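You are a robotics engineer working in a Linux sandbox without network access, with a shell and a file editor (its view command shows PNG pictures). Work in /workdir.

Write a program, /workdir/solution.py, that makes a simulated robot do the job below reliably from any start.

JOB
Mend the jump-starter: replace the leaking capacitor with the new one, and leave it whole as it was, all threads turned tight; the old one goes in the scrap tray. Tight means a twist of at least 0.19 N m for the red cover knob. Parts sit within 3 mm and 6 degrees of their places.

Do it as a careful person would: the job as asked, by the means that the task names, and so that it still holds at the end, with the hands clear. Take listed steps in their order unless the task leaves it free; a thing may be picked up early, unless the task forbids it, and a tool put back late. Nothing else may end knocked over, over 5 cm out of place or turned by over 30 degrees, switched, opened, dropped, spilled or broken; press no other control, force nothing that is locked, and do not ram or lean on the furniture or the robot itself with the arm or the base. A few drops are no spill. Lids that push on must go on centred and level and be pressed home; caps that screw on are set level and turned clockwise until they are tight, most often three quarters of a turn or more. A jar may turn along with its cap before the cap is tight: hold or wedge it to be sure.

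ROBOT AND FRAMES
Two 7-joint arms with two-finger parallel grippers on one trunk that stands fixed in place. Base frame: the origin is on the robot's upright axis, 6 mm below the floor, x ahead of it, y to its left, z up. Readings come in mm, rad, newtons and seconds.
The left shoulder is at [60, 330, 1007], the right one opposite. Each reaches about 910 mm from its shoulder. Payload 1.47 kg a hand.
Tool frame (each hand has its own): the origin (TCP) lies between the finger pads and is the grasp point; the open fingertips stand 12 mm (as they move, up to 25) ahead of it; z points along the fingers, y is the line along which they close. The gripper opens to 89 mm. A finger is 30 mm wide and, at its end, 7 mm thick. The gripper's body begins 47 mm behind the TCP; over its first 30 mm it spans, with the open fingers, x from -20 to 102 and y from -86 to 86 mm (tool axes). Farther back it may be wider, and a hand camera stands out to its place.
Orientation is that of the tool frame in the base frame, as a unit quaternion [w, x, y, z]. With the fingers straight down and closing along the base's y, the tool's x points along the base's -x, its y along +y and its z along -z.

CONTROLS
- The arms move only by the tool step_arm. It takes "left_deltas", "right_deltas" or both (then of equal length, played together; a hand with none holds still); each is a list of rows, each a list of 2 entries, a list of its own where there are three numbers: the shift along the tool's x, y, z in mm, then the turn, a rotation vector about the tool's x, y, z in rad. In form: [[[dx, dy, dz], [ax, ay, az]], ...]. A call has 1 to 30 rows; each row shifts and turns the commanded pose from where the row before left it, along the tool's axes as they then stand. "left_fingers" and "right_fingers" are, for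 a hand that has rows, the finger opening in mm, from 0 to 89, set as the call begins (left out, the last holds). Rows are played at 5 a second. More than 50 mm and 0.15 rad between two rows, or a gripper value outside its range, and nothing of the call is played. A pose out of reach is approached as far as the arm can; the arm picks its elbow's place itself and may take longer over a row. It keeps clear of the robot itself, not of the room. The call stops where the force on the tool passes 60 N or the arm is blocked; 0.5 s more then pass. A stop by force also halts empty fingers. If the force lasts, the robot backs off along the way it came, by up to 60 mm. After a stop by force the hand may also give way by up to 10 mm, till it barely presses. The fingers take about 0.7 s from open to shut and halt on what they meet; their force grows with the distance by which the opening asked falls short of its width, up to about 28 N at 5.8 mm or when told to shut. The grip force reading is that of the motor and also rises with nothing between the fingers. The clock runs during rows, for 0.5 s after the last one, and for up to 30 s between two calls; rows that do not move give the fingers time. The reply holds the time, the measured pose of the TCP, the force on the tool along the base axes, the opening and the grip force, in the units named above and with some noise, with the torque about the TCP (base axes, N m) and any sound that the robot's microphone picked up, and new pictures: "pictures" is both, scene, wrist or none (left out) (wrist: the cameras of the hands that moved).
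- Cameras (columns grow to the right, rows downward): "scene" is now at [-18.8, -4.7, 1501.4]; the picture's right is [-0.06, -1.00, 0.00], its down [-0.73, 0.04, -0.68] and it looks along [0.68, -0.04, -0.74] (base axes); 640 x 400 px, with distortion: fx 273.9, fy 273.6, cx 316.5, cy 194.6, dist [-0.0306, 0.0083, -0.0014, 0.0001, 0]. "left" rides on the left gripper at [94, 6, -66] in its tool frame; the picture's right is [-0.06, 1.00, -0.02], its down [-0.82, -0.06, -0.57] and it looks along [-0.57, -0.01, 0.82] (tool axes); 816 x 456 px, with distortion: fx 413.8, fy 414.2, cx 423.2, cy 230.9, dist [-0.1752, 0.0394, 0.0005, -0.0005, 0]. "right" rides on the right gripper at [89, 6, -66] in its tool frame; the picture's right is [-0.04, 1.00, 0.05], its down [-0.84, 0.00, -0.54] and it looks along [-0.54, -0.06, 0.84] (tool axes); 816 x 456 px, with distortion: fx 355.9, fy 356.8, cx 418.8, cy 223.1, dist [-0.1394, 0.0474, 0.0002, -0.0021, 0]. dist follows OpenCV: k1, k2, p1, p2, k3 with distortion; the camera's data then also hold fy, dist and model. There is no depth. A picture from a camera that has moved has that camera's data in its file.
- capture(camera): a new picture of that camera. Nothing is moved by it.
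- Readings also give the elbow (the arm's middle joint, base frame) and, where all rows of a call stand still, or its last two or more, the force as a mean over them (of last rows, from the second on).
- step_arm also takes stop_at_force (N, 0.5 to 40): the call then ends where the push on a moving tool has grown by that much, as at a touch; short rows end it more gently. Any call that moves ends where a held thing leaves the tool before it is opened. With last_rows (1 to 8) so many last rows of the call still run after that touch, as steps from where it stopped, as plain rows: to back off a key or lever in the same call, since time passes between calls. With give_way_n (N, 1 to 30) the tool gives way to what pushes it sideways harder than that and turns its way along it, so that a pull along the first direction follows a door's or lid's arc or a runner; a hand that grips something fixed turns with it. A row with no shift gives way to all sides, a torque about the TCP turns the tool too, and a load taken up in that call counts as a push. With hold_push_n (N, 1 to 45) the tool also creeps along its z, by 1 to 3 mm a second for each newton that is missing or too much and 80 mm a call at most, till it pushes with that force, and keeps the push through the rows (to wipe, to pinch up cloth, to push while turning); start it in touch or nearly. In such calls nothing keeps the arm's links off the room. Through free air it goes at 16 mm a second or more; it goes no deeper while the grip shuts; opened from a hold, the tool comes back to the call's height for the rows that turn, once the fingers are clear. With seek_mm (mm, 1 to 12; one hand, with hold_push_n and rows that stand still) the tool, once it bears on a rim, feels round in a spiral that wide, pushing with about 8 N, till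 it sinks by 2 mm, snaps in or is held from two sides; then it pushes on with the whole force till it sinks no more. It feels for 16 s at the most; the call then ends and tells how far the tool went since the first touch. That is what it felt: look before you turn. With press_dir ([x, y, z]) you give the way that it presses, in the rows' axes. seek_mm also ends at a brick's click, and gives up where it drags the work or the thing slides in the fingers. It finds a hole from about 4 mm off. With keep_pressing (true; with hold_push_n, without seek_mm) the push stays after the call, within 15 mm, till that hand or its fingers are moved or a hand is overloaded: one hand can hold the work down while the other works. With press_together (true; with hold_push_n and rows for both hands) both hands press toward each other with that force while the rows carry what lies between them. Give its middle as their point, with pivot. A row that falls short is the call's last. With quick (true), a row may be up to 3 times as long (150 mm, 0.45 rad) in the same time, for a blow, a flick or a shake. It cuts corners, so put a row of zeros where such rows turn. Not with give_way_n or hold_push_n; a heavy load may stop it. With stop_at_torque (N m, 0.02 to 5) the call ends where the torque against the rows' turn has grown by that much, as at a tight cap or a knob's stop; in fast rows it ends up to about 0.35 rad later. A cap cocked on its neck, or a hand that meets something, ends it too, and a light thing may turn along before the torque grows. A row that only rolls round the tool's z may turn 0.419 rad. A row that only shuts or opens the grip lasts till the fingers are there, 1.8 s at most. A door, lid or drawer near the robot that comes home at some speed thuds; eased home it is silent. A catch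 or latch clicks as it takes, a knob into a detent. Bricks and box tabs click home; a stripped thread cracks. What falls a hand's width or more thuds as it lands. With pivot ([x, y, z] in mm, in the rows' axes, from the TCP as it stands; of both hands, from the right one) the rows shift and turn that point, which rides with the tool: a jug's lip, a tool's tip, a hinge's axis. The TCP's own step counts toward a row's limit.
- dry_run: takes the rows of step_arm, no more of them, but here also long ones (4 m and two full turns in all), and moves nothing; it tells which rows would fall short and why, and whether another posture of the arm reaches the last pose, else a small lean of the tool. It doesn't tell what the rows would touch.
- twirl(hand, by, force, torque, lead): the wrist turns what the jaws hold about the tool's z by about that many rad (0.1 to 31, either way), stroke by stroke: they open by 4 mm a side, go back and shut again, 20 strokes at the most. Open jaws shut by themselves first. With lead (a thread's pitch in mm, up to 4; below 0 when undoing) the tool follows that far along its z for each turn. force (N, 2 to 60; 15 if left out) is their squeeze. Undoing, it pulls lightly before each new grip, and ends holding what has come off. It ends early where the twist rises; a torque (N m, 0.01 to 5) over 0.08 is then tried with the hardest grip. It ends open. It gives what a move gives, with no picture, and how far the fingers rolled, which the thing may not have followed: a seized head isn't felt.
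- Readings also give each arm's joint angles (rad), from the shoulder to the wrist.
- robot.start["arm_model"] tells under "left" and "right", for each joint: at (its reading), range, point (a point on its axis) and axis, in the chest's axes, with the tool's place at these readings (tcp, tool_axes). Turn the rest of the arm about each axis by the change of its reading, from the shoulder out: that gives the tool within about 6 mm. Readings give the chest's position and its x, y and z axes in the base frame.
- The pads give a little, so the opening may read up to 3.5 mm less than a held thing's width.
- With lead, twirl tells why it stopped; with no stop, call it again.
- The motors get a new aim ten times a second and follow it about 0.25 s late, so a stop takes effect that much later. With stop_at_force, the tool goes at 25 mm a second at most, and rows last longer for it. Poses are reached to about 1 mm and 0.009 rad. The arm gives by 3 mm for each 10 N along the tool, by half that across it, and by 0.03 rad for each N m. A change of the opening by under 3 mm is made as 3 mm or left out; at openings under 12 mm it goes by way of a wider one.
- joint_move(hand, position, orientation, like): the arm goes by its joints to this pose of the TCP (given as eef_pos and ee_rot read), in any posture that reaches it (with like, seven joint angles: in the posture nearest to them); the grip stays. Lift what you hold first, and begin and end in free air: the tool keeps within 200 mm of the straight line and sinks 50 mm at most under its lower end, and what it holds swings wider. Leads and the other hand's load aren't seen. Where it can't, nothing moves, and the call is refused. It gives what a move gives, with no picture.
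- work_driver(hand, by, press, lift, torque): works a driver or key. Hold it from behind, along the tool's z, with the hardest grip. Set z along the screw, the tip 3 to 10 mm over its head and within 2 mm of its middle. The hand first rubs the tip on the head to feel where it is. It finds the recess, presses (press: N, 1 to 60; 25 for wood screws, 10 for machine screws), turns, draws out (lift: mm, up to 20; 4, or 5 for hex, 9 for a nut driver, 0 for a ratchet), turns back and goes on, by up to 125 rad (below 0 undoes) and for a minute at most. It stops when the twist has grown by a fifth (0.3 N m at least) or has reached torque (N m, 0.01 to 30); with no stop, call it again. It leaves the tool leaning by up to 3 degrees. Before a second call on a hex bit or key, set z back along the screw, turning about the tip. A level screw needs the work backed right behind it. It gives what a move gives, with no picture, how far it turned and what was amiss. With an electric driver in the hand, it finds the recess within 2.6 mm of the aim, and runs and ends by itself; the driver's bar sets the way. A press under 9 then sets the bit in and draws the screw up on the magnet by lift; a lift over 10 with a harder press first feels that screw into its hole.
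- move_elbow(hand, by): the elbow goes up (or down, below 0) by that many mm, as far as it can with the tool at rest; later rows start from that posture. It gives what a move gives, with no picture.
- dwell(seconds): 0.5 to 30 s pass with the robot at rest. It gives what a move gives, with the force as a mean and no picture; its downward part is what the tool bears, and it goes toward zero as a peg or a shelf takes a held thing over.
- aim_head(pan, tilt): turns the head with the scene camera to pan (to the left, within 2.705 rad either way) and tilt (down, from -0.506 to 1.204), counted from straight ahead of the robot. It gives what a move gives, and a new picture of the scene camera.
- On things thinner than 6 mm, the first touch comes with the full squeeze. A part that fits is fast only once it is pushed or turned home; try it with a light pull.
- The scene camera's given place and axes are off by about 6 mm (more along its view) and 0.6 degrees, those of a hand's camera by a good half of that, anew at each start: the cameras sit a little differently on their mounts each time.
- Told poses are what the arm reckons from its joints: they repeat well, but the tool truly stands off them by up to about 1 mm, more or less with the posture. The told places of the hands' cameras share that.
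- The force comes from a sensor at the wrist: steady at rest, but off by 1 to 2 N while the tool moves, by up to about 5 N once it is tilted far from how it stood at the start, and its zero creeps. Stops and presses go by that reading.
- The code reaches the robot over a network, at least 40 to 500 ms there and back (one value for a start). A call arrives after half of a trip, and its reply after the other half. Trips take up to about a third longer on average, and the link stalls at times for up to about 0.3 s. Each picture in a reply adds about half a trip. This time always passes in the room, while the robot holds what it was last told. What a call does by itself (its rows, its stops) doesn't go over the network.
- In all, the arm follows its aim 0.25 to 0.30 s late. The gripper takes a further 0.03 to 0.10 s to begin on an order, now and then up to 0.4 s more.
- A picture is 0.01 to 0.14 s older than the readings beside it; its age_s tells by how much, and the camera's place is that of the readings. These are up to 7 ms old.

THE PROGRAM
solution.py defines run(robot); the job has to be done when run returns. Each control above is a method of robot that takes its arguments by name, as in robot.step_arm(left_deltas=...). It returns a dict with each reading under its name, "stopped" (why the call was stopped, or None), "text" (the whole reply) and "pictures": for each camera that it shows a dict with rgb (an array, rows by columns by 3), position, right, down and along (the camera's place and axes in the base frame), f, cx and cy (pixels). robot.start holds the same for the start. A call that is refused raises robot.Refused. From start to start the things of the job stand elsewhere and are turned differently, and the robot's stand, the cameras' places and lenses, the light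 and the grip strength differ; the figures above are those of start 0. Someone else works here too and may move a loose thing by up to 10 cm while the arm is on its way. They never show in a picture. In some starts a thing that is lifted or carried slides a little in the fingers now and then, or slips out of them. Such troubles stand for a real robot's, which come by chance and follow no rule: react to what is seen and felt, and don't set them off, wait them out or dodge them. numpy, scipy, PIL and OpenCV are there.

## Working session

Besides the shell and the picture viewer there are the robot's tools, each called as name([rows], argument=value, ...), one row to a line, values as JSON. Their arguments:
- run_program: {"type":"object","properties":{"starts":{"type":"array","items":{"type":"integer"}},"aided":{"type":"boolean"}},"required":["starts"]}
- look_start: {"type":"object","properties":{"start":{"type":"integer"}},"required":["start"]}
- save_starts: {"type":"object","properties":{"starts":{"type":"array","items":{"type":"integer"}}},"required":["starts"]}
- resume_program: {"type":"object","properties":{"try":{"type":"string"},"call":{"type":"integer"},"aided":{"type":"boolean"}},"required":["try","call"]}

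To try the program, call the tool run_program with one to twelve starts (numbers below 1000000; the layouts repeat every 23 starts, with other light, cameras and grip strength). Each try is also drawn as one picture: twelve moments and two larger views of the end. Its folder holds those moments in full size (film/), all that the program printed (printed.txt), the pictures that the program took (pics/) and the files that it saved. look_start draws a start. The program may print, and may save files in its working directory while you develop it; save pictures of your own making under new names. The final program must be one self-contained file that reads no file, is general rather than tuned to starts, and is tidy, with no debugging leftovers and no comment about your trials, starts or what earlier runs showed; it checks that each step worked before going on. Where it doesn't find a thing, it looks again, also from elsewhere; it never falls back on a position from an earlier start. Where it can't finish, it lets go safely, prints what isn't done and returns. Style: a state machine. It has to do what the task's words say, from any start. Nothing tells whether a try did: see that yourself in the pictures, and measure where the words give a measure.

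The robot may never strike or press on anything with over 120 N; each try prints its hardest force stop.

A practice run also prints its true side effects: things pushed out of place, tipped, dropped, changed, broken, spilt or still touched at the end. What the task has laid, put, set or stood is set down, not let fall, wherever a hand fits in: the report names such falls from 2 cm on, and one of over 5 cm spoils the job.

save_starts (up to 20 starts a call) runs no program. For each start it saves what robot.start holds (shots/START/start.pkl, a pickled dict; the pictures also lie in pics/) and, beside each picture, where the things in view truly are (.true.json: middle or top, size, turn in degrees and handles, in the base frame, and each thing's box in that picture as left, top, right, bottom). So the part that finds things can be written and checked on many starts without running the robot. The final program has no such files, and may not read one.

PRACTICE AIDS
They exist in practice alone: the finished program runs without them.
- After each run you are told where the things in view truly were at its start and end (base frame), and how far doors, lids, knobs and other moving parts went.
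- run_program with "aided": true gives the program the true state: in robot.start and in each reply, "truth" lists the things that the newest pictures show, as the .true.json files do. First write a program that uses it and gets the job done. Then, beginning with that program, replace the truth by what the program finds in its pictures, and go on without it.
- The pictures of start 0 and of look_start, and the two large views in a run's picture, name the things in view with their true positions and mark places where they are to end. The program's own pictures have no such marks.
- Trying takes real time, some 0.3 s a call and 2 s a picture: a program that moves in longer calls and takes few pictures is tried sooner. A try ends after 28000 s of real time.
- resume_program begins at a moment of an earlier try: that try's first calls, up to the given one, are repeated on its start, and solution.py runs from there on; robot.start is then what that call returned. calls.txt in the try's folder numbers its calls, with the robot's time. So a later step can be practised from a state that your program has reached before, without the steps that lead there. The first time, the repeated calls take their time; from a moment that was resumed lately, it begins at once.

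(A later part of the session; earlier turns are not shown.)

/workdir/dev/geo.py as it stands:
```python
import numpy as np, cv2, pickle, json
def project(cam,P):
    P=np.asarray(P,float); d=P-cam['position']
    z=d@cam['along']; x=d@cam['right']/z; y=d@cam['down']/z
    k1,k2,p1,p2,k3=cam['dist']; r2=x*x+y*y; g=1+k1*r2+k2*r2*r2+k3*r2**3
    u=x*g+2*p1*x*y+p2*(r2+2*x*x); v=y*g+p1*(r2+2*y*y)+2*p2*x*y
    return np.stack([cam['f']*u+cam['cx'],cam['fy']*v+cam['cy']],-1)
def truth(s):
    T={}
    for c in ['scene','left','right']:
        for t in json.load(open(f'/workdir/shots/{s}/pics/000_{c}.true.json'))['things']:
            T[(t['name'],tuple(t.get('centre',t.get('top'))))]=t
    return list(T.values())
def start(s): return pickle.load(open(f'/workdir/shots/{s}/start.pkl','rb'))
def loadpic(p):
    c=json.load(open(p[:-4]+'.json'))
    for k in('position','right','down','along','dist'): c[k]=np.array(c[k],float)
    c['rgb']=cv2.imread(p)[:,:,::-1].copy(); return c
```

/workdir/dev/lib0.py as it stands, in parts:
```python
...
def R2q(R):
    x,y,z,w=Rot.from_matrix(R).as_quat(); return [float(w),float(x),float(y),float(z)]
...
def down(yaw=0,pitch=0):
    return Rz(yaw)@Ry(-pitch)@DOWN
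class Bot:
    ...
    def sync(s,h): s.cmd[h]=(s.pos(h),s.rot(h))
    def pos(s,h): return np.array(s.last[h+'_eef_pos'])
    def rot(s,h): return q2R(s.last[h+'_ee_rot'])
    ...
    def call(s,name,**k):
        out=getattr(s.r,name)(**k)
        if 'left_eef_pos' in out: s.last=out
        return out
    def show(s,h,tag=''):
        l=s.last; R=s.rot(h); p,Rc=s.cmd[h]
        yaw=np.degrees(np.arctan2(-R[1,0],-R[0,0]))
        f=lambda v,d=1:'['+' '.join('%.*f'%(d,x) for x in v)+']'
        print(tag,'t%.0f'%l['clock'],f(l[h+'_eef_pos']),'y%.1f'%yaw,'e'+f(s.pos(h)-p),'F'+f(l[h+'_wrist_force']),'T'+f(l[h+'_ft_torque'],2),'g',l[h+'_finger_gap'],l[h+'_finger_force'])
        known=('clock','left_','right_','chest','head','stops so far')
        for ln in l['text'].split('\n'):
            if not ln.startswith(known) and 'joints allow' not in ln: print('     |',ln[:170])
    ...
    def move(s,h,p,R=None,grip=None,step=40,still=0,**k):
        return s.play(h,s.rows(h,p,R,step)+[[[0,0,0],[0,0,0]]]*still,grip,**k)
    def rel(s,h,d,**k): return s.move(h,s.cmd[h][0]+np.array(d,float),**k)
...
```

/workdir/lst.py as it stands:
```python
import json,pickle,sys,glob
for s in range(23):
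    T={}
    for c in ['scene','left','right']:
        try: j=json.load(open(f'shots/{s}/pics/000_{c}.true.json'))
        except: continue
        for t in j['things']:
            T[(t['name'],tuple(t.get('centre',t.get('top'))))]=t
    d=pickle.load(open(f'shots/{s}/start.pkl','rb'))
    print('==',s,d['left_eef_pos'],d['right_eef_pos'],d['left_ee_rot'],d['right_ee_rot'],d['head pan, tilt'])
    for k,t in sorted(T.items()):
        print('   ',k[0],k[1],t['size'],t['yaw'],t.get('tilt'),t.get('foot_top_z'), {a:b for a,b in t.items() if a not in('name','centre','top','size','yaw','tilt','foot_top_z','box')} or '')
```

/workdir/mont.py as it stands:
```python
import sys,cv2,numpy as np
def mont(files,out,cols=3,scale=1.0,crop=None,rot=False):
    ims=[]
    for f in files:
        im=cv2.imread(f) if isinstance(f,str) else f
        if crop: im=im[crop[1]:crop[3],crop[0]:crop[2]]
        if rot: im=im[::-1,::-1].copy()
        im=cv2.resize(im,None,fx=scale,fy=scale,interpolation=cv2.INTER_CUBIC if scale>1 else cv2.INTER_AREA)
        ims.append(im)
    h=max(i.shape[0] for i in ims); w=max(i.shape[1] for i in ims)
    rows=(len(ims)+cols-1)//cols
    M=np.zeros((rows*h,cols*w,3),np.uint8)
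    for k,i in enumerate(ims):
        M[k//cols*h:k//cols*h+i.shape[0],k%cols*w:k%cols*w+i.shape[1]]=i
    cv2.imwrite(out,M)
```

run_program(starts=[1], aided=true)

```text
start 1: the program ran to its end; ended at 98 s after 70 calls; force stops 0; side effects: none; picture: runs/011_start1/film.png
truly, at the start (base frame, mm): capacitor middle [804.0, 196.0, 770.0], turned 20.0 degrees; black cover middle [703.0, 151.0, 801.0], turned -76.0 degrees; red cover knob middle [687.0, 216.0, 829.0], turned -76.0 degrees; red cover knob middle [720.0, 86.0, 829.0], turned -76.0 degrees; jump scrap top [689.0, -44.0, 744.0], turned -73.0 degrees; boxed cell middle [605.0, -167.0, 758.0], turned -76.0 degrees; jump-starter case middle [702.0, 151.0, 786.0], turned -76.0 degrees; scrap tray middle [689.0, -44.0, 755.0], turned -73.0 degrees; shipping label middle [733.0, -331.0, 816.0], turned -85.0 degrees; card pack middle [739.0, -158.0, 753.0], turned -132.0 degrees
truly, at the end (base frame, mm): capacitor middle [804.0, 196.0, 770.0], turned 20.0 degrees; black cover middle [703.0, 151.0, 801.0], turned -76.0 degrees; red cover knob middle [687.0, 216.0, 829.0], turned -76.0 degrees; red cover knob middle [720.0, 86.0, 829.0], turned -76.0 degrees; jump scrap top [689.0, -44.0, 744.0], turned -73.0 degrees; scrap tray middle [689.0, -44.0, 755.0], turned -73.0 degrees; boxed cell middle [605.0, -167.0, 758.0], turned -76.0 degrees; card pack middle [739.0, -158.0, 753.0], turned -132.0 degrees; jump-starter case middle [702.0, 151.0, 786.0], turned -76.0 degrees; shipping label middle [733.0, -331.0, 816.0], turned -85.0 degrees; label feeder middle [766.0, -328.0, 778.0], turned -85.0 degrees; leaflet middle [1003.0, 102.0, 873.0], turned -92.0 degrees
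truly, parts that move: shipping box left bottom flap turns from 90 (shut) to 0 (open) degrees: 0 at the start, 0 to 0 on the way, 0 at the end; shipping box front bottom flap turns from 90 (shut) to 0 (open) degrees: 0 at the start, 0 to 0 on the way, 0 at the end
```

```bash
cd /workdir; d=$(ls -d runs/* | tail -1); ls $d; sed -E 's/ F\[.*//' $d/log.txt | cut -c1-220 | awk 'NR<32 || NR>62' | head -64
```

```text
calls.txt
film
film.png
log.txt
pics
printed.txt
solution.py
start t4 [667.3 72.6 899.8] y11.5 e[-0.4 0.2 -0.2]
left hand would fall short: row 7, 8, 9, 10, 11, 12, 13, 14, 15, 16 (row 7: joint 1 at its end (1 is at the shoulder); short by 4.0 mm and 0.0 rad; no clear posture reaches the last pose from here; it does with the tool 
r680 wd620 t5 [686.2 64.9 899.8] y11.5 e[0.1 0.3 -0.2]
r690 wd625 t6 [690.9 62.8 900.8] y11.3 e[-4.4 2.1 0.8]
     | left hand out of reach, approached as far as the arm can: row 1 (row 1: joint 1 at its end (1 is at the shoulder); short by 5.0 mm and 0.0 rad)
r695 wd626 t7 [692.7 62.3 900.6] y11.4 e[-7.2 3.6 0.6]
     | left hand out of reach, approached as far as the arm can: row 1 (row 1: joint 1 at its end (1 is at the shoulder); short by 3.0 mm and 0.0 rad)
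r700 wd627 t8 [693.3 62.6 899.6] y11.5 e[-11.2 5.8 -0.4]
     | left hand out of reach, approached as far as the arm can: row 1 (row 1: joint 1 at its end (1 is at the shoulder); short by 4.0 mm and 0.0 rad)
r705 wd627 t9 [693.3 62.3 900.1] y11.5 e[-15.8 7.5 0.1]
     | left hand out of reach, approached as far as the arm can: row 1 (row 1: joint 1 at its end (1 is at the shoulder); short by 4.0 mm and 0.0 rad)
r710 wd627 t10 [694.6 62.5 899.1] y11.3 e[-19.1 9.6 -0.9]
     | left hand out of reach, approached as far as the arm can: row 1 (row 1: joint 1 at its end (1 is at the shoulder); short by 4.0 mm and 0.0 rad)
r715 wd628 t11 [696.4 62.3 899.4] y11.4 e[-21.9 11.4 -0.6]
     | left hand out of reach, approached as far as the arm can: row 1 (row 1: joint 1 at its end (1 is at the shoulder); short by 4.0 mm and 0.0 rad)
[3.07, -1.321, -1.59, 0.831, -1.37, 1.716, -2.169] [346.8, 298.1, 1078.0]
back t13 [649.7 81.8 899.1] y11.5 e[-22.6 11.3 -0.9]
start t17 [667.4 72.3 899.9] y89.9 e[-0.3 -0.1 -0.1]
left hand would fall short: row 6, 7, 8, 9, 10, 11, 12, 13, 14, 15, 16 (row 6: joint 1 at its end (1 is at the shoulder); short by 3.0 mm and 0.0 rad; no clear posture reaches the last pose from here; it does with the to
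r680 wd621 t18 [686.0 64.9 900.0] y89.9 e[-0.1 0.3 0.0]
r690 wd626 t19 [692.1 62.9 899.8] y90.0 e[-3.2 2.2 -0.2]
     | left hand out of reach, approached as far as the arm can: row 1 (row 1: joint 1 at its end (1 is at the shoulder); short by 4.0 mm and 0.0 rad)
r695 wd626 t20 [691.9 62.7 899.6] y89.9 e[-8.0 4.0 -0.4]
     | left hand out of reach, approached as far as the arm can: row 1 (row 1: joint 1 at its end (1 is at the shoulder); short by 4.0 mm and 0.0 rad)
r700 wd626 t21 [693.2 62.6 899.5] y90.0 e[-11.3 5.8 -0.5]
     | left hand out of reach, approached as far as the arm can: row 1 (row 1: joint 1 at its end (1 is at the shoulder); short by 4.0 mm and 0.0 rad)
r705 wd626 t22 [693.9 62.8 899.4] y89.9 e[-15.2 8.0 -0.6]
     | left hand out of reach, approached as far as the arm can: row 1 (row 1: joint 1 at its end (1 is at the shoulder); short by 4.0 mm and 0.0 rad)
r710 wd627 t23 [694.8 62.8 898.9] y89.9 e[-18.9 9.9 -1.1]
     | left hand out of reach, approached as far as the arm can: row 1 (row 1: joint 1 at its end (1 is at the shoulder); short by 4.0 mm and 0.0 rad)
r715 wd627 t24 [695.6 61.7 899.3] y90.0 e[-22.7 10.8 -0.7]
back t65 [666.9 -72.2 899.8] y11.3 e[-5.4 -1.7 -0.2]
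start t70 [667.9 -73.3 899.3] y46.6 e[0.2 -0.9 -0.7]
right hand would fall short: row 1, 2, 3, 4, 5, 6, 8, 9, 10, 11, 12, 13, 14, 15, 16 (row 1: joint 7 at its end (1 is at the shoulder); short by 4.0 mm and 0.0 rad; no clear posture reaches the last pose from here; it doe
r680 wd600 t71 [668.0 -74.2 899.4] y46.6 e[-18.1 -9.6 -0.6]
     | right hand out of reach, approached as far as the arm can: row 1 (row 1: joint 7 at its end (1 is at the shoulder); short by 19.0 mm and 0.0 rad)
r690 wd601 t72 [669.7 -74.7 899.4] y46.2 e[-25.6 -14.0 -0.6]
     | right hand out of reach, approached as far as the arm can: row 1 (row 1: joint 7 at its end (1 is at the shoulder); short by 9.0 mm and 0.0 rad)
r695 wd601 t73 [670.4 -76.8 899.3] y46.2 e[-29.5 -18.1 -0.7]
     | right hand out of reach, approached as far as the arm can: row 1 (row 1: joint 7 at its end (1 is at the shoulder); short by 4.0 mm and 0.0 rad)
r700 wd602 t74 [671.7 -77.5 898.5] y46.2 e[-32.8 -20.7 -1.5]
     | right hand out of reach, approached as far as the arm can: row 1 (row 1: joint 7 at its end (1 is at the shoulder); short by 4.0 mm and 0.0 rad)
r705 wd603 t75 [672.9 -78.1 898.4] y45.6 e[-36.2 -23.3 -1.6]
     | right hand out of reach, approached as far as the arm can: row 1 (row 1: joint 7 at its end (1 is at the shoulder); short by 4.0 mm and 0.0 rad)
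r710 wd603 t76 [673.0 -78.8 898.3] y45.6 e[-40.7 -25.9 -1.7]
     | right hand out of reach, approached as far as the arm can: row 1 (row 1: joint 7 at its end (1 is at the shoulder); short by 4.0 mm and 0.0 rad)
r715 wd603 t78 [676.3 -81.2 898.3] y45.2 e[-42.0 -30.3 -1.7]
[-0.216, 1.468, 1.838, 1.079, -1.609, 1.848, -3.06] [353.9, -343.0, 1051.0]
back t79 [631.6 -62.8 898.5] y45.6 e[-40.7 7.7 -1.5]
start t81 [634.2 -65.0 898.0] y53.1 e[-33.5 7.4 -2.0]
     | right hand out of reach, approached as far as the arm can: row 1 (row 1: joint 7 at its end (1 is at the shoulder); short by 0.0 mm and 0.122 rad)
every row is in reach
r680 wd558 t83 [614.9 -60.6 897.7] y53.1 e[-71.2 4.0 -2.3]
r690 wd550 t84 [605.1 -58.5 897.6] y53.1 e[-90.2 2.2 -2.4]
r695 wd547 t85 [600.1 -56.6 897.7] y53.1 e[-99.8 2.1 -2.3]
r700 wd543 t86 [595.3 -55.9 897.9] y53.1 e[-109.2 0.9 -2.1]
r705 wd539 t88 [590.2 -54.6 897.5] y53.1 e[-118.9 0.2 -2.5]
r710 wd536 t89 [585.7 -54.0 897.5] y53.1 e[-128.0 -1.1 -2.5]
r715 wd532 t90 [580.7 -52.9 897.5] y53.1 e[-137.6 -2.0 -2.5]
[-0.365, 1.546, 1.906, 1.522, -1.562, 1.906, -2.906] [351.1, -388.1, 1031.1]
back t92 [629.1 -64.3 898.4] y53.1 e[-43.2 6.2 -1.6]
{'stopped': None, 'text': 'every row is in reach', 'every row is in reach': '', 'truth': [{'name': 'capacitor', 'centre': [804.0, 196.0, 770.0], 'size': [32.0, 32.0, 59.0], 'yaw': 20.0, 'tilt': 0, 'foot_top_z': [741.0, 8
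```

```bash
cd /workdir; cat > /tmp/a.py <<'E'
import sys; sys.path[:0]=['/workdir','/workdir/dev']
from geo import *
from scipy.spatial.transform import Rotation as Rot
from scipy.optimize import least_squares
np.set_printoptions(precision=2,suppress=True,linewidth=200)
for s in range(0,12):
    d=start(s); print(s,d['left_joint angles'],d['right_joint angles'],d['chest position'])
def fk(m,q):
    R=np.eye(3); t=np.zeros(3); pts=[]
    for p,a,q0,qq in zip(m['point'],m['axis'],m['at'],q):
        pts.append(R@p+t)
        Ri=Rot.from_rotvec(np.array(a)*(qq-q0)).as_matrix()
        t=t+R@(p-Ri@p); R=R@Ri
    return R@m['tcp']+t, R@np.array(m['tool_axes']).T, pts
d=start(0)
for h,s in(('left',1),('right',-1)):
  m=d['arm_model'][h]
  for r,z in ((450,760),(450,950),(550,950),(600,900),(680,850),(710,850)):
    P=np.array([60+r*0.92,s*(330-r*0.39),z-1007]); Rt=Rot.from_rotvec([0,0,s*1.57]).as_matrix()@np.diag([-1,1,-1])
    def f(q):
        p,R,_=fk(m,q); return np.r_[p-P,100*Rot.from_matrix(R.T@Rt).as_rotvec(),10*q[2]]
    o=least_squares(f,[0.3,0.6,0,1.2,0,1.5,-1.5]); print(h,r,z,o.x,o.cost)
E
python3 /tmp/a.py
cat > dev/e7.py <<'E'
import sys
Z=[[0,0,0],[0,0,0]]
def run(robot):
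    sys.stdout=open('log.txt','w',buffering=1)
    b=Bot(robot)
    for h,sy in(('left',330),('right',-330)):
        sg=np.sign(sy)
        S=np.array([60,sy,1007.]); u=np.array([0.92,-0.39*sg,0]); u/=np.linalg.norm(u)
        home=[560,sy*0.9,980]
        def wd():
            R=b.rot(h); W=b.pos(h)-247*R[:,2]-S; ax=W@R[:,2]; rad=np.sqrt(W@W-ax*ax)
            return np.hypot(ax,rad-76)
        def J(): print('      J',b.last[h+'_joint angles'],b.last[h+'_elbow'])
        J()
        b.call('joint_move',hand=h,position=home,orientation=R2q(down(sg*0.5)),like=[0.1,0.4,0,1.6,0,1.2,-2.5]); b.sync(h); b.show(h,'jm'); J()
        for yaw in (0.1,1.57,4.7):
            p=S+u*660; p[2]=880
            b.move(h,p,down(sg*min(yaw,3)))
            b.move(h,p,down(sg*yaw),still=1); b.show(h,'start'); J()
            for r in (690,700,705,710,715):
                p=S+u*r; p[2]=880
                o=b.move(h,p,still=1); b.show(h,'r%d wd%.0f'%(r,wd()))
                if 'out of reach' in o['text']: b.sync(h); break
            J()
            b.rel(h,-u*50,still=1); b.show(h,'back'); b.sync(h)
        b.move(h,home,down(3*sg));b.move(h,home,down(0.5*sg)); J()
E
cat dev/lib0.py dev/e7.py > solution.py
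```

```text
0 [0.895, -0.525, -0.291, 2.11, -0.145, 1.539, -2.496] [1.152, -0.335, -0.644, 2.098, -0.204, 1.319, -2.555] [0.0, -0.1, 1007.1]
1 [1.606, -0.665, -1.145, 2.119, -0.609, 1.379, -2.45] [1.131, -0.218, -0.597, 1.981, -0.126, 1.344, -2.567] [-0.1, -0.1, 1007.1]
2 [0.824, -0.18, -0.328, 2.046, -0.061, 1.267, -2.621] [1.656, -0.604, -1.168, 2.152, -0.572, 1.302, -2.407] [-0.1, -0.2, 1007.0]
3 [1.805, -0.632, -1.538, 1.854, -0.648, 1.365, -2.714] [0.124, 0.237, 0.48, 1.555, -0.11, 1.374, -2.529] [0.1, 0.1, 1007.0]
4 [1.689, -0.66, -0.988, 2.082, -0.539, 1.478, -2.271] [0.84, -0.279, -0.176, 1.983, -0.049, 1.435, -2.463] [-0.1, 0.2, 1007.1]
5 [1.241, -0.508, -0.73, 2.173, -0.337, 1.374, -2.496] [0.991, -0.429, -0.34, 2.094, -0.141, 1.456, -2.445] [-0.1, 0.1, 1007.0]
6 [1.384, -0.33, -1.189, 2.044, -0.321, 1.241, -2.819] [0.49, 0.002, 0.098, 1.885, 0.0, 1.255, -2.553] [-0.0, 0.2, 1006.9]
7 [1.257, -0.464, -0.752, 2.199, -0.323, 1.306, -2.496] [1.553, -0.623, -0.927, 1.957, -0.487, 1.59, -2.423] [-0.1, -0.0, 1007.0]
8 [0.77, -0.389, -0.161, 2.079, -0.061, 1.447, -2.515] [1.546, -0.721, -0.862, 2.087, -0.525, 1.574, -2.316] [0.1, 0.1, 1006.7]
9 [1.278, -0.506, -0.871, 2.18, -0.391, 1.325, -2.567] [1.145, -0.321, -0.625, 2.019, -0.19, 1.389, -2.56] [0.1, -0.1, 1007.0]
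10 [-1.18, -0.176, 0.836, 1.826, 0.131, 1.436, 2.772] [0.621, -0.171, 0.073, 1.96, 0.014, 1.351, -2.45] [0.1, -0.0, 1006.9]
11 [0.901, -0.271, -0.417, 1.995, -0.11, 1.395, -2.625] [1.593, -0.667, -0.873, 1.991, -0.494, 1.613, -2.323] [0.1, 0.0, 1007.0]
left 450 760 [ 0.4   0.31 -0.    2.32 -0.    0.5  -1.17] 1.7382779044485966e-22
left 450 950 [ 0.4  -0.05 -0.    2.15 -0.    1.04 -1.17] 7.186729470548127e-26
left 550 950 [ 0.4   0.28  0.    1.74 -0.    1.13 -1.17] 3.277347499613509e-26
left 600 900 [ 0.4   0.49 -0.    1.57 -0.    1.08 -1.17] 2.7680417905915058e-27
left 680 850 [ 0.4   0.87 -0.    1.1  -0.    1.18 -1.17] 2.2914334016439997e-26
left 710 850 [ 0.4   1.07  0.    0.74 -0.    1.34 -1.17] 4.058635902978857e-26
right 450 760 [ 0.4   0.31 -0.    2.32  0.    0.5  -1.17] 1.9799349316982102e-22
right 450 950 [ 0.4  -0.05  0.    2.14  0.    1.04 -1.17] 1.663822365001097e-26
right 550 950 [ 0.4   0.28  0.    1.74  0.    1.13 -1.17] 4.32000392011525e-26
right 600 900 [ 0.4   0.49 -0.    1.57  0.    1.08 -1.17] 9.119955301700176e-27
right 680 850 [ 0.4   0.87 -0.    1.1  -0.    1.18 -1.17] 1.6959979694265053e-25
right 710 850 [ 0.4   1.07  0.    0.73 -0.    1.34 -1.17] 1.1210701448436154e-25
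```

run_program(starts=[1], aided=true)

```text
start 1: the program ran to its end; ended at 97 s after 54 calls; force stops 0; side effects: none; picture: runs/012_start1/film.png
truly, at the start (base frame, mm): capacitor middle [804.0, 196.0, 770.0], turned 20.0 degrees; black cover middle [703.0, 151.0, 801.0], turned -76.0 degrees; red cover knob middle [687.0, 216.0, 829.0], turned -76.0 degrees; red cover knob middle [720.0, 86.0, 829.0], turned -76.0 degrees; jump scrap top [689.0, -44.0, 744.0], turned -73.0 degrees; boxed cell middle [605.0, -167.0, 758.0], turned -76.0 degrees; jump-starter case middle [702.0, 151.0, 786.0], turned -76.0 degrees; scrap tray middle [689.0, -44.0, 755.0], turned -73.0 degrees; shipping label middle [733.0, -331.0, 816.0], turned -85.0 degrees; card pack middle [739.0, -158.0, 753.0], turned -132.0 degrees
truly, at the end (base frame, mm): capacitor middle [804.0, 196.0, 770.0], turned 20.0 degrees; black cover middle [703.0, 151.0, 801.0], turned -76.0 degrees; red cover knob middle [687.0, 216.0, 829.0], turned -76.0 degrees; red cover knob middle [720.0, 86.0, 829.0], turned -76.0 degrees; jump scrap top [689.0, -44.0, 744.0], turned -73.0 degrees; shipping label middle [733.0, -331.0, 816.0], turned -85.0 degrees; boxed cell middle [605.0, -167.0, 758.0], turned -76.0 degrees; label feeder middle [766.0, -328.0, 778.0], turned -85.0 degrees; jump-starter case middle [702.0, 151.0, 786.0], turned -76.0 degrees; card pack middle [739.0, -158.0, 753.0], turned -132.0 degrees; shipping box left bottom flap middle [734.0, -480.0, 749.0], turned to 0.0 degrees (shut 90.0, open 0.0); shipping box front bottom flap middle [711.0, -500.0, 742.0], turned to 0.0 degrees (shut 90.0, open 0.0); scrap tray middle [689.0, -44.0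, 755.0], turned -73.0 degrees; shipping box back bottom flap middle [612.0, -612.0, 752.0], turned to 0.0 degrees (shut 90.0, open 0.0); shipping box left wall middle [796.0, -535.0, 749.0], turned to 2.0 degrees (shut 90.0, open 0.0); shipping box middle [776.0, -557.0, 742.0], turned -132.0 degrees
truly, parts that move: shipping box left bottom flap turns from 90 (shut) to 0 (open) degrees: 0 at the start, 0 to 0 on the way, 0 at the end; shipping box front bottom flap turns from 90 (shut) to 0 (open) degrees: 0 at the start, 0 to 0 on the way, 0 at the end; shipping box back bottom flap turns from 90 (shut) to 0 (open) degrees: 0 at the start, 0 to 0 on the way, 0 at the end; shipping box left wall turns from 90 (shut) to 0 (open) degrees: 2 at the start, 2 to 2 on the way, 2 at the end
```

```bash
cd /workdir; d=$(ls -d runs/* | tail -1); sed -E 's/ F\[.*//' $d/log.txt | cut -c1-160 | head -52
```

```text
      J [1.606, -0.665, -1.145, 2.119, -0.609, 1.379, -2.45] [114.0, 491.9, 1251.1]
jm t3 [560.2 297.0 979.6] y28.7 e[0.0 0.0 0.0]
      J [-0.148, 0.096, 0.225, 1.894, -0.028, 1.152, -2.553] [140.1, 329.9, 1294.0]
start t7 [666.8 72.2 880.6] y5.7 e[-0.9 -0.2 0.6]
      J [0.187, 0.771, 0.335, 1.213, -0.243, 1.196, -2.52] [291.9, 268.0, 1183.0]
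r690 wd625 t8 [694.3 60.8 880.0] y5.7 e[-1.0 0.1 0.0]
r700 wd635 t9 [703.2 56.5 880.5] y5.7 e[-1.3 -0.3 0.5]
r705 wd640 t10 [708.3 54.2 880.5] y5.7 e[-0.8 -0.6 0.5]
r710 wd645 t12 [712.5 52.4 880.5] y5.7 e[-1.2 -0.5 0.5]
r715 wd649 t13 [716.4 50.9 879.7] y5.7 e[-1.9 -0.0 -0.3]
      J [0.347, 1.225, 0.283, 0.379, -0.26, 1.552, -2.592] [329.9, 217.0, 1059.2]
back t14 [671.4 70.6 881.7] y5.7 e[-0.9 0.1 1.7]
start t19 [667.5 72.1 878.3] y89.8 e[-0.2 -0.3 -1.7]
      J [0.396, 0.752, 0.01, 1.213, -0.014, 1.178, -1.164] [280.1, 237.1, 1184.8]
r690 wd627 t20 [695.7 60.0 878.6] y89.8 e[0.4 -0.7 -1.4]
r700 wd636 t21 [704.9 56.3 878.3] y89.8 e[0.4 -0.5 -1.7]
r705 wd640 t22 [708.5 54.6 878.3] y89.8 e[-0.6 -0.2 -1.7]
r710 wd645 t24 [713.4 52.8 878.2] y89.8 e[-0.3 -0.1 -1.8]
r715 wd649 t25 [716.8 51.3 878.2] y89.8 e[-1.5 0.4 -1.8]
      J [0.4, 1.213, 0.014, 0.394, -0.019, 1.536, -1.168] [329.0, 215.0, 1060.1]
back t27 [672.6 70.1 879.3] y89.8 e[0.3 -0.4 -0.7]
start t33 [667.3 72.9 879.3] y-90.5 e[-0.4 0.5 -0.7]
      J [0.717, 0.815, -0.515, 1.196, 0.391, 1.234, 1.77] [260.9, 189.0, 1174.9]
r690 wd627 t34 [695.1 61.0 879.3] y-90.6 e[-0.2 0.3 -0.7]
r700 wd637 t36 [704.4 56.9 879.4] y-90.6 e[-0.1 0.1 -0.6]
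r705 wd641 t37 [708.3 55.0 879.6] y-90.6 e[-0.8 0.2 -0.4]
r710 wd647 t38 [713.7 52.9 879.5] y-90.6 e[0.0 0.0 -0.5]
r715 wd648 t39 [716.2 52.2 878.3] y-90.8 e[-2.1 1.3 -1.7]
      J [0.475, 1.234, -0.403, 0.38, 0.38, 1.56, 1.885] [330.0, 215.0, 1058.0]
back t41 [671.8 70.6 880.2] y-90.8 e[-0.5 0.1 0.2]
      J [0.276, 0.094, -0.22, 1.897, 0.026, 1.15, -2.595] [139.2, 320.1, 1294.0]
      J [1.129, -0.218, -0.595, 1.981, -0.126, 1.344, -2.567] [77.9, -361.0, 1301.9]
jm t51 [560.1 -297.4 980.3] y-28.6 e[0.0 0.0 0.0]
      J [-0.14, 0.098, 0.216, 1.888, -0.026, 1.157, -2.559] [140.1, -330.0, 1293.9]
start t55 [667.3 -71.8 880.1] y-5.7 e[-0.4 0.6 0.1]
      J [0.195, 0.773, 0.326, 1.21, -0.239, 1.196, -2.519] [292.0, -267.1, 1182.2]
r690 wd626 t56 [695.0 -60.0 879.6] y-5.7 e[-0.3 0.7 -0.4]
r700 wd636 t57 [704.3 -56.3 879.7] y-5.7 e[-0.2 0.5 -0.3]
r705 wd641 t58 [709.1 -54.0 879.9] y-5.7 e[0.0 0.8 -0.1]
r710 wd646 t60 [713.4 -52.0 879.8] y-5.7 e[-0.3 0.9 -0.2]
r715 wd649 t61 [716.3 -50.5 879.7] y-5.7 e[-2.0 0.4 -0.3]
      J [0.353, 1.225, 0.262, 0.379, -0.243, 1.55, -2.592] [329.9, -216.1, 1059.2]
back t63 [672.5 -69.9 880.8] y-6.0 e[0.2 0.6 0.8]
start t67 [667.5 -72.4 878.9] y-89.8 e[-0.2 0.0 -1.1]
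      J [0.429, 0.75, -0.044, 1.213, 0.031, 1.178, -1.189] [278.2, -232.9, 1185.1]
r690 wd625 t68 [694.8 -60.6 878.7] y-89.8 e[-0.5 0.1 -1.3]
r700 wd635 t69 [703.9 -56.5 878.8] y-89.8 e[-0.6 0.3 -1.2]
r705 wd640 t70 [708.4 -54.9 879.2] y-89.8 e[-0.7 -0.1 -0.8]
r710 wd645 t72 [713.5 -52.9 878.7] y-89.8 e[-0.2 -0.0 -1.3]
r715 wd649 t73 [716.9 -51.3 879.2] y-89.8 e[-1.4 -0.4 -0.8]
      J [0.407, 1.241, -0.033, 0.34, 0.031, 1.56, -1.176] [331.0, -214.9, 1052.0]
back t75 [672.1 -71.1 878.9] y-89.8 e[-0.2 -0.6 -1.1]
```

```bash
cd /workdir && ls && ls dev runs && cat dev/lib0.py && cat dev/geo.py && cat dev/mont.py; nproc; free -g
```

```text
dev
lst.py
mont.py
pics
runs
shots
solution.py
start0
dev:
e1.py
e2.py
e3.py
e4.py
e5.py
e6.py
e7.py
geo.py
lib0.py

runs:
003_start0
004_start2
005_start2
006_start2
007_start20
007_start6
008_start20
008_start3
008_start6
010_start1
010_start15
010_start24
010_start26
010_start3
010_start38
011_start1
012_start1
import numpy as np, cv2, pickle
from scipy.spatial.transform import Rotation as Rot
np.set_printoptions(precision=2,suppress=True,linewidth=200)
def q2R(q): return Rot.from_quat([q[1],q[2],q[3],q[0]]).as_matrix()
def R2q(R):
    x,y,z,w=Rot.from_matrix(R).as_quat(); return [float(w),float(x),float(y),float(z)]
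DOWN=np.diag([-1.,1,-1])
def Rz(a): return Rot.from_rotvec([0,0,a]).as_matrix()
def Ry(a): return Rot.from_rotvec([0,a,0]).as_matrix()
def down(yaw=0,pitch=0):
    return Rz(yaw)@Ry(-pitch)@DOWN
class Bot:
    def __init__(s,robot):
        s.r=robot; s.last=robot.start
        if 'left_eef_pos' not in s.last: s.last=robot.dwell(seconds=0.5)
        s.cmd={}
        for h in('left','right'): s.sync(h)
    def sync(s,h): s.cmd[h]=(s.pos(h),s.rot(h))
    def pos(s,h): return np.array(s.last[h+'_eef_pos'])
    def rot(s,h): return q2R(s.last[h+'_ee_rot'])
    def F(s,h): return np.array(s.last[h+'_wrist_force'])
    def call(s,name,**k):
        out=getattr(s.r,name)(**k)
        if 'left_eef_pos' in out: s.last=out
        return out
    def show(s,h,tag=''):
        l=s.last; R=s.rot(h); p,Rc=s.cmd[h]
        yaw=np.degrees(np.arctan2(-R[1,0],-R[0,0]))
        f=lambda v,d=1:'['+' '.join('%.*f'%(d,x) for x in v)+']'
        print(tag,'t%.0f'%l['clock'],f(l[h+'_eef_pos']),'y%.1f'%yaw,'e'+f(s.pos(h)-p),'F'+f(l[h+'_wrist_force']),'T'+f(l[h+'_ft_torque'],2),'g',l[h+'_finger_gap'],l[h+'_finger_force'])
        known=('clock','left_','right_','chest','head','stops so far')
        for ln in l['text'].split('\n'):
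            if not ln.startswith(known) and 'joints allow' not in ln: print('     |',ln[:170])
    def rows(s,h,p,R,step=40,astep=0.14):
        p0,R0=s.cmd[h]
        if R is None: R=R0
        rv=Rot.from_matrix(R0.T@R).as_rotvec()
        d=np.array(p,float)-p0
        n=max(1,int(np.ceil(max(np.linalg.norm(d)/step,np.linalg.norm(rv)/astep))))
        rows=[];Rc=R0
        for i in range(n):
            rows.append([(Rc.T@d/n).tolist(),(rv/n).tolist()])
            Rc=Rc@Rot.from_rotvec(rv/n).as_matrix()
        return rows
    def play(s,h,rows,grip=None,**k):
        for i in range(0,len(rows),30):
            a={h+'_deltas':rows[i:i+30]}
            if grip is not None: a[h+'_fingers']=grip
            out=s.call('step_arm',**a,**k)
            p,R=s.cmd[h]
            for d,r in rows[i:i+30]:
                p=p+R@np.array(d,float); R=R@Rot.from_rotvec(r).as_matrix()
            s.cmd[h]=(p,R)
            if out['stopped'] or 'hold_push_n' in k or 'give_way_n' in k:
                s.sync(h); break
        return out
    def move(s,h,p,R=None,grip=None,step=40,still=0,**k):
        return s.play(h,s.rows(h,p,R,step)+[[[0,0,0],[0,0,0]]]*still,grip,**k)
    def rel(s,h,d,**k): return s.move(h,s.cmd[h][0]+np.array(d,float),**k)
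    def grip(s,h,w,n=1,**k):
        return s.play(h,[[[0,0,0],[0,0,0]]]*n,w,**k)
    def cap(s,c): 
        o=s.r.capture(camera=c); return o
def things(o,name):
    t=o['truth']
    if isinstance(t,dict): t=t['things']
    return [x for x in t if x['name']==name]
def tr(b,h='scene',keys=('knob','cover','case','capac')):
    o=b.cap(h)
    for t in o['truth']:
        if any(k in t['name'] for k in keys): print('       T',t['name'],t['centre'],t['yaw'],t['tilt'],t['foot_top_z'],{k:v for k,v in t.items() if k not in('name','centre','yaw','tilt','foot_top_z','size')} or '')
    return o
import numpy as np, cv2, pickle, json
def project(cam,P):
    P=np.asarray(P,float); d=P-cam['position']
    z=d@cam['along']; x=d@cam['right']/z; y=d@cam['down']/z
    k1,k2,p1,p2,k3=cam['dist']; r2=x*x+y*y; g=1+k1*r2+k2*r2*r2+k3*r2**3
    u=x*g+2*p1*x*y+p2*(r2+2*x*x); v=y*g+p1*(r2+2*y*y)+2*p2*x*y
    return np.stack([cam['f']*u+cam['cx'],cam['fy']*v+cam['cy']],-1)
def truth(s):
    T={}
    for c in ['scene','left','right']:
        for t in json.load(open(f'/workdir/shots/{s}/pics/000_{c}.true.json'))['things']:
            T[(t['name'],tuple(t.get('centre',t.get('top'))))]=t
    return list(T.values())
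def start(s): return pickle.load(open(f'/workdir/shots/{s}/start.pkl','rb'))
def loadpic(p):
    c=json.load(open(p[:-4]+'.json'))
    for k in('position','right','down','along','dist'): c[k]=np.array(c[k],float)
    c['rgb']=cv2.imread(p)[:,:,::-1].copy(); return c
2
               total        used        free      shared  buff/cache   available
Mem:               3           0           3           0           0           3
Swap:              0           0           0cat: dev/mont.py: No such file or directory
```

```bash
cd /workdir && cat dev/e6.py && cat dev/e7.py && cat dev/lst.py && cat shots/0/pics/*scene*.true.json | head -150
```

```text
Z=[[0,0,0],[0,0,0]]
def undo(b,h,k,z0,yaw0):
    b.move(h,[k[0],k[1],z0+55],down(yaw0),grip=40)
    b.move(h,[k[0],k[1],z0+27],step=15,still=1); b.show(h,'on knob')
    A=np.radians(150)
    for i in range(20):
        rows=[Z]*2+[[[0,0,-A/2/np.pi/7],[0,0,-A/7]]]*7
        if i>=10: rows+=[[[0,0,-2.0],[0,0,0]],Z,Z]
        b.play(h,rows,0)
        if i>=10 or i<2: b.show(h,'turn%d'%i)
        if i>=10:
            if b.F(h)[2]>-1.5: break
        b.play(h,[Z]+([[[0,0,2.0],[0,0,0]]] if i>=10 else [Z])+[[[0,0,0],[0,0,A/7]]]*7,38)
    b.rel(h,[0,0,20],step=4,stop_at_force=8); b.show(h,'up'); b.cap(h)
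    b.play(h,[[[0,0,0],[0,0,A/7]]]*7)
def run(robot):
    b=Bot(robot)
    ks=sorted(things(robot.start,'red cover knob'),key=lambda t:-t['centre'][1])
    cv=things(robot.start,'black cover')[0]; c=np.array(cv['centre'])
    zt=things(robot.start,'capacitor')[0]['foot_top_z'][0]
    h='left'; yaw=np.radians(cv['yaw']+180); z0=ks[0]['foot_top_z'][0]
    for i in range(2):
        undo(b,h,ks[i]['centre'],z0,yaw-np.pi/2 if yaw>np.pi/2 else yaw-np.pi/3)
        p=c+[-70-55*i,140,0]
        b.move(h,[p[0],p[1],b.cmd[h][0][2]],down(0)); b.move(h,[p[0],p[1],zt+36]); b.move(h,[p[0],p[1],zt+20],step=1.5,stop_at_force=2); b.show(h,'set')
        b.grip(h,42); tr(b,h,['knob']); b.move(h,[p[0],p[1],z0+60])
    b.move(h,[c[0],c[1],z0+60],down(yaw),grip=75,still=1)
    b.move(h,[c[0],c[1],z0-5],step=20,still=1); b.grip(h,0); b.show(h,'cover'); b.cap(h)
    for i in range(6): b.rel(h,[0,0,10],step=4,still=2); b.show(h,'lift')
    tr(b,h)
    b.rel(h,[-100,0,0],step=20); b.move(h,[c[0]-100,c[1],zt+50]); b.rel(h,[0,0,-25],step=1.5,stop_at_force=3); b.show(h,'set'); b.grip(h,75); b.cap(h)
    b.rel(h,[0,0,100]); b.move(h,[c[0]-40,c[1],z0+60],down(0),grip=89); tr(b,h)
    b.move(h,[c[0],c[1],z0+90],down(0),grip=89); b.cap(h)
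    b.move(h,[c[0]-40,c[1],z0+40],down(0,0.3),grip=89); b.cap(h)
    b.move(h,[c[0],c[1],z0+60],down(yaw),grip=89); b.cap(h)
    b.move(h,[c[0],c[1],z0+60],down(yaw+1.2),grip=89); b.cap(h)
    b.move(h,[c[0],c[1],z0+60],down(yaw),grip=89)
import sys
Z=[[0,0,0],[0,0,0]]
def run(robot):
    sys.stdout=open('log.txt','w',buffering=1)
    b=Bot(robot)
    for h,sy in(('left',330),('right',-330)):
        sg=np.sign(sy)
        S=np.array([60,sy,1007.]); u=np.array([0.92,-0.39*sg,0]); u/=np.linalg.norm(u)
        home=[560,sy*0.9,980]
        def wd():
            R=b.rot(h); W=b.pos(h)-247*R[:,2]-S; ax=W@R[:,2]; rad=np.sqrt(W@W-ax*ax)
            return np.hypot(ax,rad-76)
        def J(): print('      J',b.last[h+'_joint angles'],b.last[h+'_elbow'])
        J()
        b.call('joint_move',hand=h,position=home,orientation=R2q(down(sg*0.5)),like=[0.1,0.4,0,1.6,0,1.2,-2.5]); b.sync(h); b.show(h,'jm'); J()
        for yaw in (0.1,1.57,4.7):
            p=S+u*660; p[2]=880
            b.move(h,p,down(sg*min(yaw,3)))
            b.move(h,p,down(sg*yaw),still=1); b.show(h,'start'); J()
            for r in (690,700,705,710,715):
                p=S+u*r; p[2]=880
                o=b.move(h,p,still=1); b.show(h,'r%d wd%.0f'%(r,wd()))
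                if 'out of reach' in o['text']: b.sync(h); break
            J()
            b.rel(h,-u*50,still=1); b.show(h,'back'); b.sync(h)
        b.move(h,home,down(3*sg));b.move(h,home,down(0.5*sg)); J()cat: dev/lst.py: No such file or directory
```

```bash
cd /workdir && cat mont.py lst.py; ls shots/0 shots/0/pics runs/010_start3 runs/010_start3/pics | head -80; python3 -c "
import json
for c in ['scene']:
    print(json.dumps(json.load(open(f'shots/0/pics/000_{c}.true.json')))[:3500])"
```

```text
import sys,cv2,numpy as np
def mont(files,out,cols=3,scale=1.0,crop=None,rot=False):
    ims=[]
    for f in files:
        im=cv2.imread(f) if isinstance(f,str) else f
        if crop: im=im[crop[1]:crop[3],crop[0]:crop[2]]
        if rot: im=im[::-1,::-1].copy()
        im=cv2.resize(im,None,fx=scale,fy=scale,interpolation=cv2.INTER_CUBIC if scale>1 else cv2.INTER_AREA)
        ims.append(im)
    h=max(i.shape[0] for i in ims); w=max(i.shape[1] for i in ims)
    rows=(len(ims)+cols-1)//cols
    M=np.zeros((rows*h,cols*w,3),np.uint8)
    for k,i in enumerate(ims):
        M[k//cols*h:k//cols*h+i.shape[0],k%cols*w:k%cols*w+i.shape[1]]=i
    cv2.imwrite(out,M)
import json,pickle,sys,glob
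for s in range(23):
    T={}
    for c in ['scene','left','right']:
        try: j=json.load(open(f'shots/{s}/pics/000_{c}.true.json'))
        except: continue
        for t in j['things']:
            T[(t['name'],tuple(t.get('centre',t.get('top'))))]=t
    d=pickle.load(open(f'shots/{s}/start.pkl','rb'))
    print('==',s,d['left_eef_pos'],d['right_eef_pos'],d['left_ee_rot'],d['right_ee_rot'],d['head pan, tilt'])
    for k,t in sorted(T.items()):
        print('   ',k[0],k[1],t['size'],t['yaw'],t.get('tilt'),t.get('foot_top_z'), {a:b for a,b in t.items() if a not in('name','centre','top','size','yaw','tilt','foot_top_z','box')} or '')
runs/010_start3:
calls.txt
film
film.png
pics
printed.txt
solution.py

runs/010_start3/pics:
000_left.json
000_left.png
000_right.json
000_right.png
000_scene.json
000_scene.png
048_left.json
048_left.png
056_left.json
056_left.png
100_left.json
100_left.png
107_left.json
107_left.png
113_left.json
113_left.png
121_left.json
121_left.png
126_left.json
126_left.png
130_left.json
130_left.png
132_left.json
132_left.png
134_left.json
134_left.png
136_left.json
136_left.png
138_left.json
138_left.png

shots/0:
pics
start.pkl

shots/0/pics:
000_left.json
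000_left.png
000_left.true.json
000_right.json
000_right.png
000_right.true.json
000_scene.json
000_scene.png
000_scene.true.json
{"time_s": 0.0, "things": [{"name": "capacitor", "centre": [600.0, 201.0, 776.0], "size": [33.0, 33.0, 61.0], "yaw": 130.0, "tilt": 0, "foot_top_z": [746.0, 807.0], "box": [239, 197, 252, 215]}, {"name": "black cover", "centre": [708.0, 67.0, 807.0], "size": [163.0, 49.0, 43.0], "yaw": -99.0, "tilt": 0, "foot_top_z": [786.0, 829.0], "box": [261, 167, 308, 188]}, {"name": "red cover knob", "centre": [719.0, 134.0, 836.0], "size": [27.0, 27.0, 14.0], "yaw": -99.0, "tilt": 0, "foot_top_z": [829.0, 843.0], "box": [262, 166, 270, 173]}, {"name": "red cover knob", "centre": [698.0, -1.0, 836.0], "size": [27.0, 27.0, 14.0], "yaw": -99.0, "tilt": 0, "foot_top_z": [829.0, 843.0], "box": [300, 169, 307, 176]}, {"name": "jump scrap", "top": [695.0, -126.0, 750.0], "size": [91.0, 124.0], "yaw": -77.0}, {"name": "boxed cell", "centre": [641.0, -345.0, 766.0], "size": [90.0, 43.0, 40.0], "yaw": -117.0, "tilt": 0, "foot_top_z": [746.0, 786.0], "box": [384, 187, 413, 206]}, {"name": "scrap tray", "centre": [695.0, -126.0, 760.0], "size": [97.0, 130.0, 29.0], "yaw": -77.0, "tilt": 0, "foot_top_z": [746.0, 775.0], "box": [321, 171, 356, 203]}, {"name": "card pack", "centre": [729.0, -243.0, 757.0], "size": [80.0, 46.0, 22.0], "yaw": -54.0, "tilt": 0, "foot_top_z": [746.0, 769.0], "box": [358, 177, 378, 190]}]}
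```

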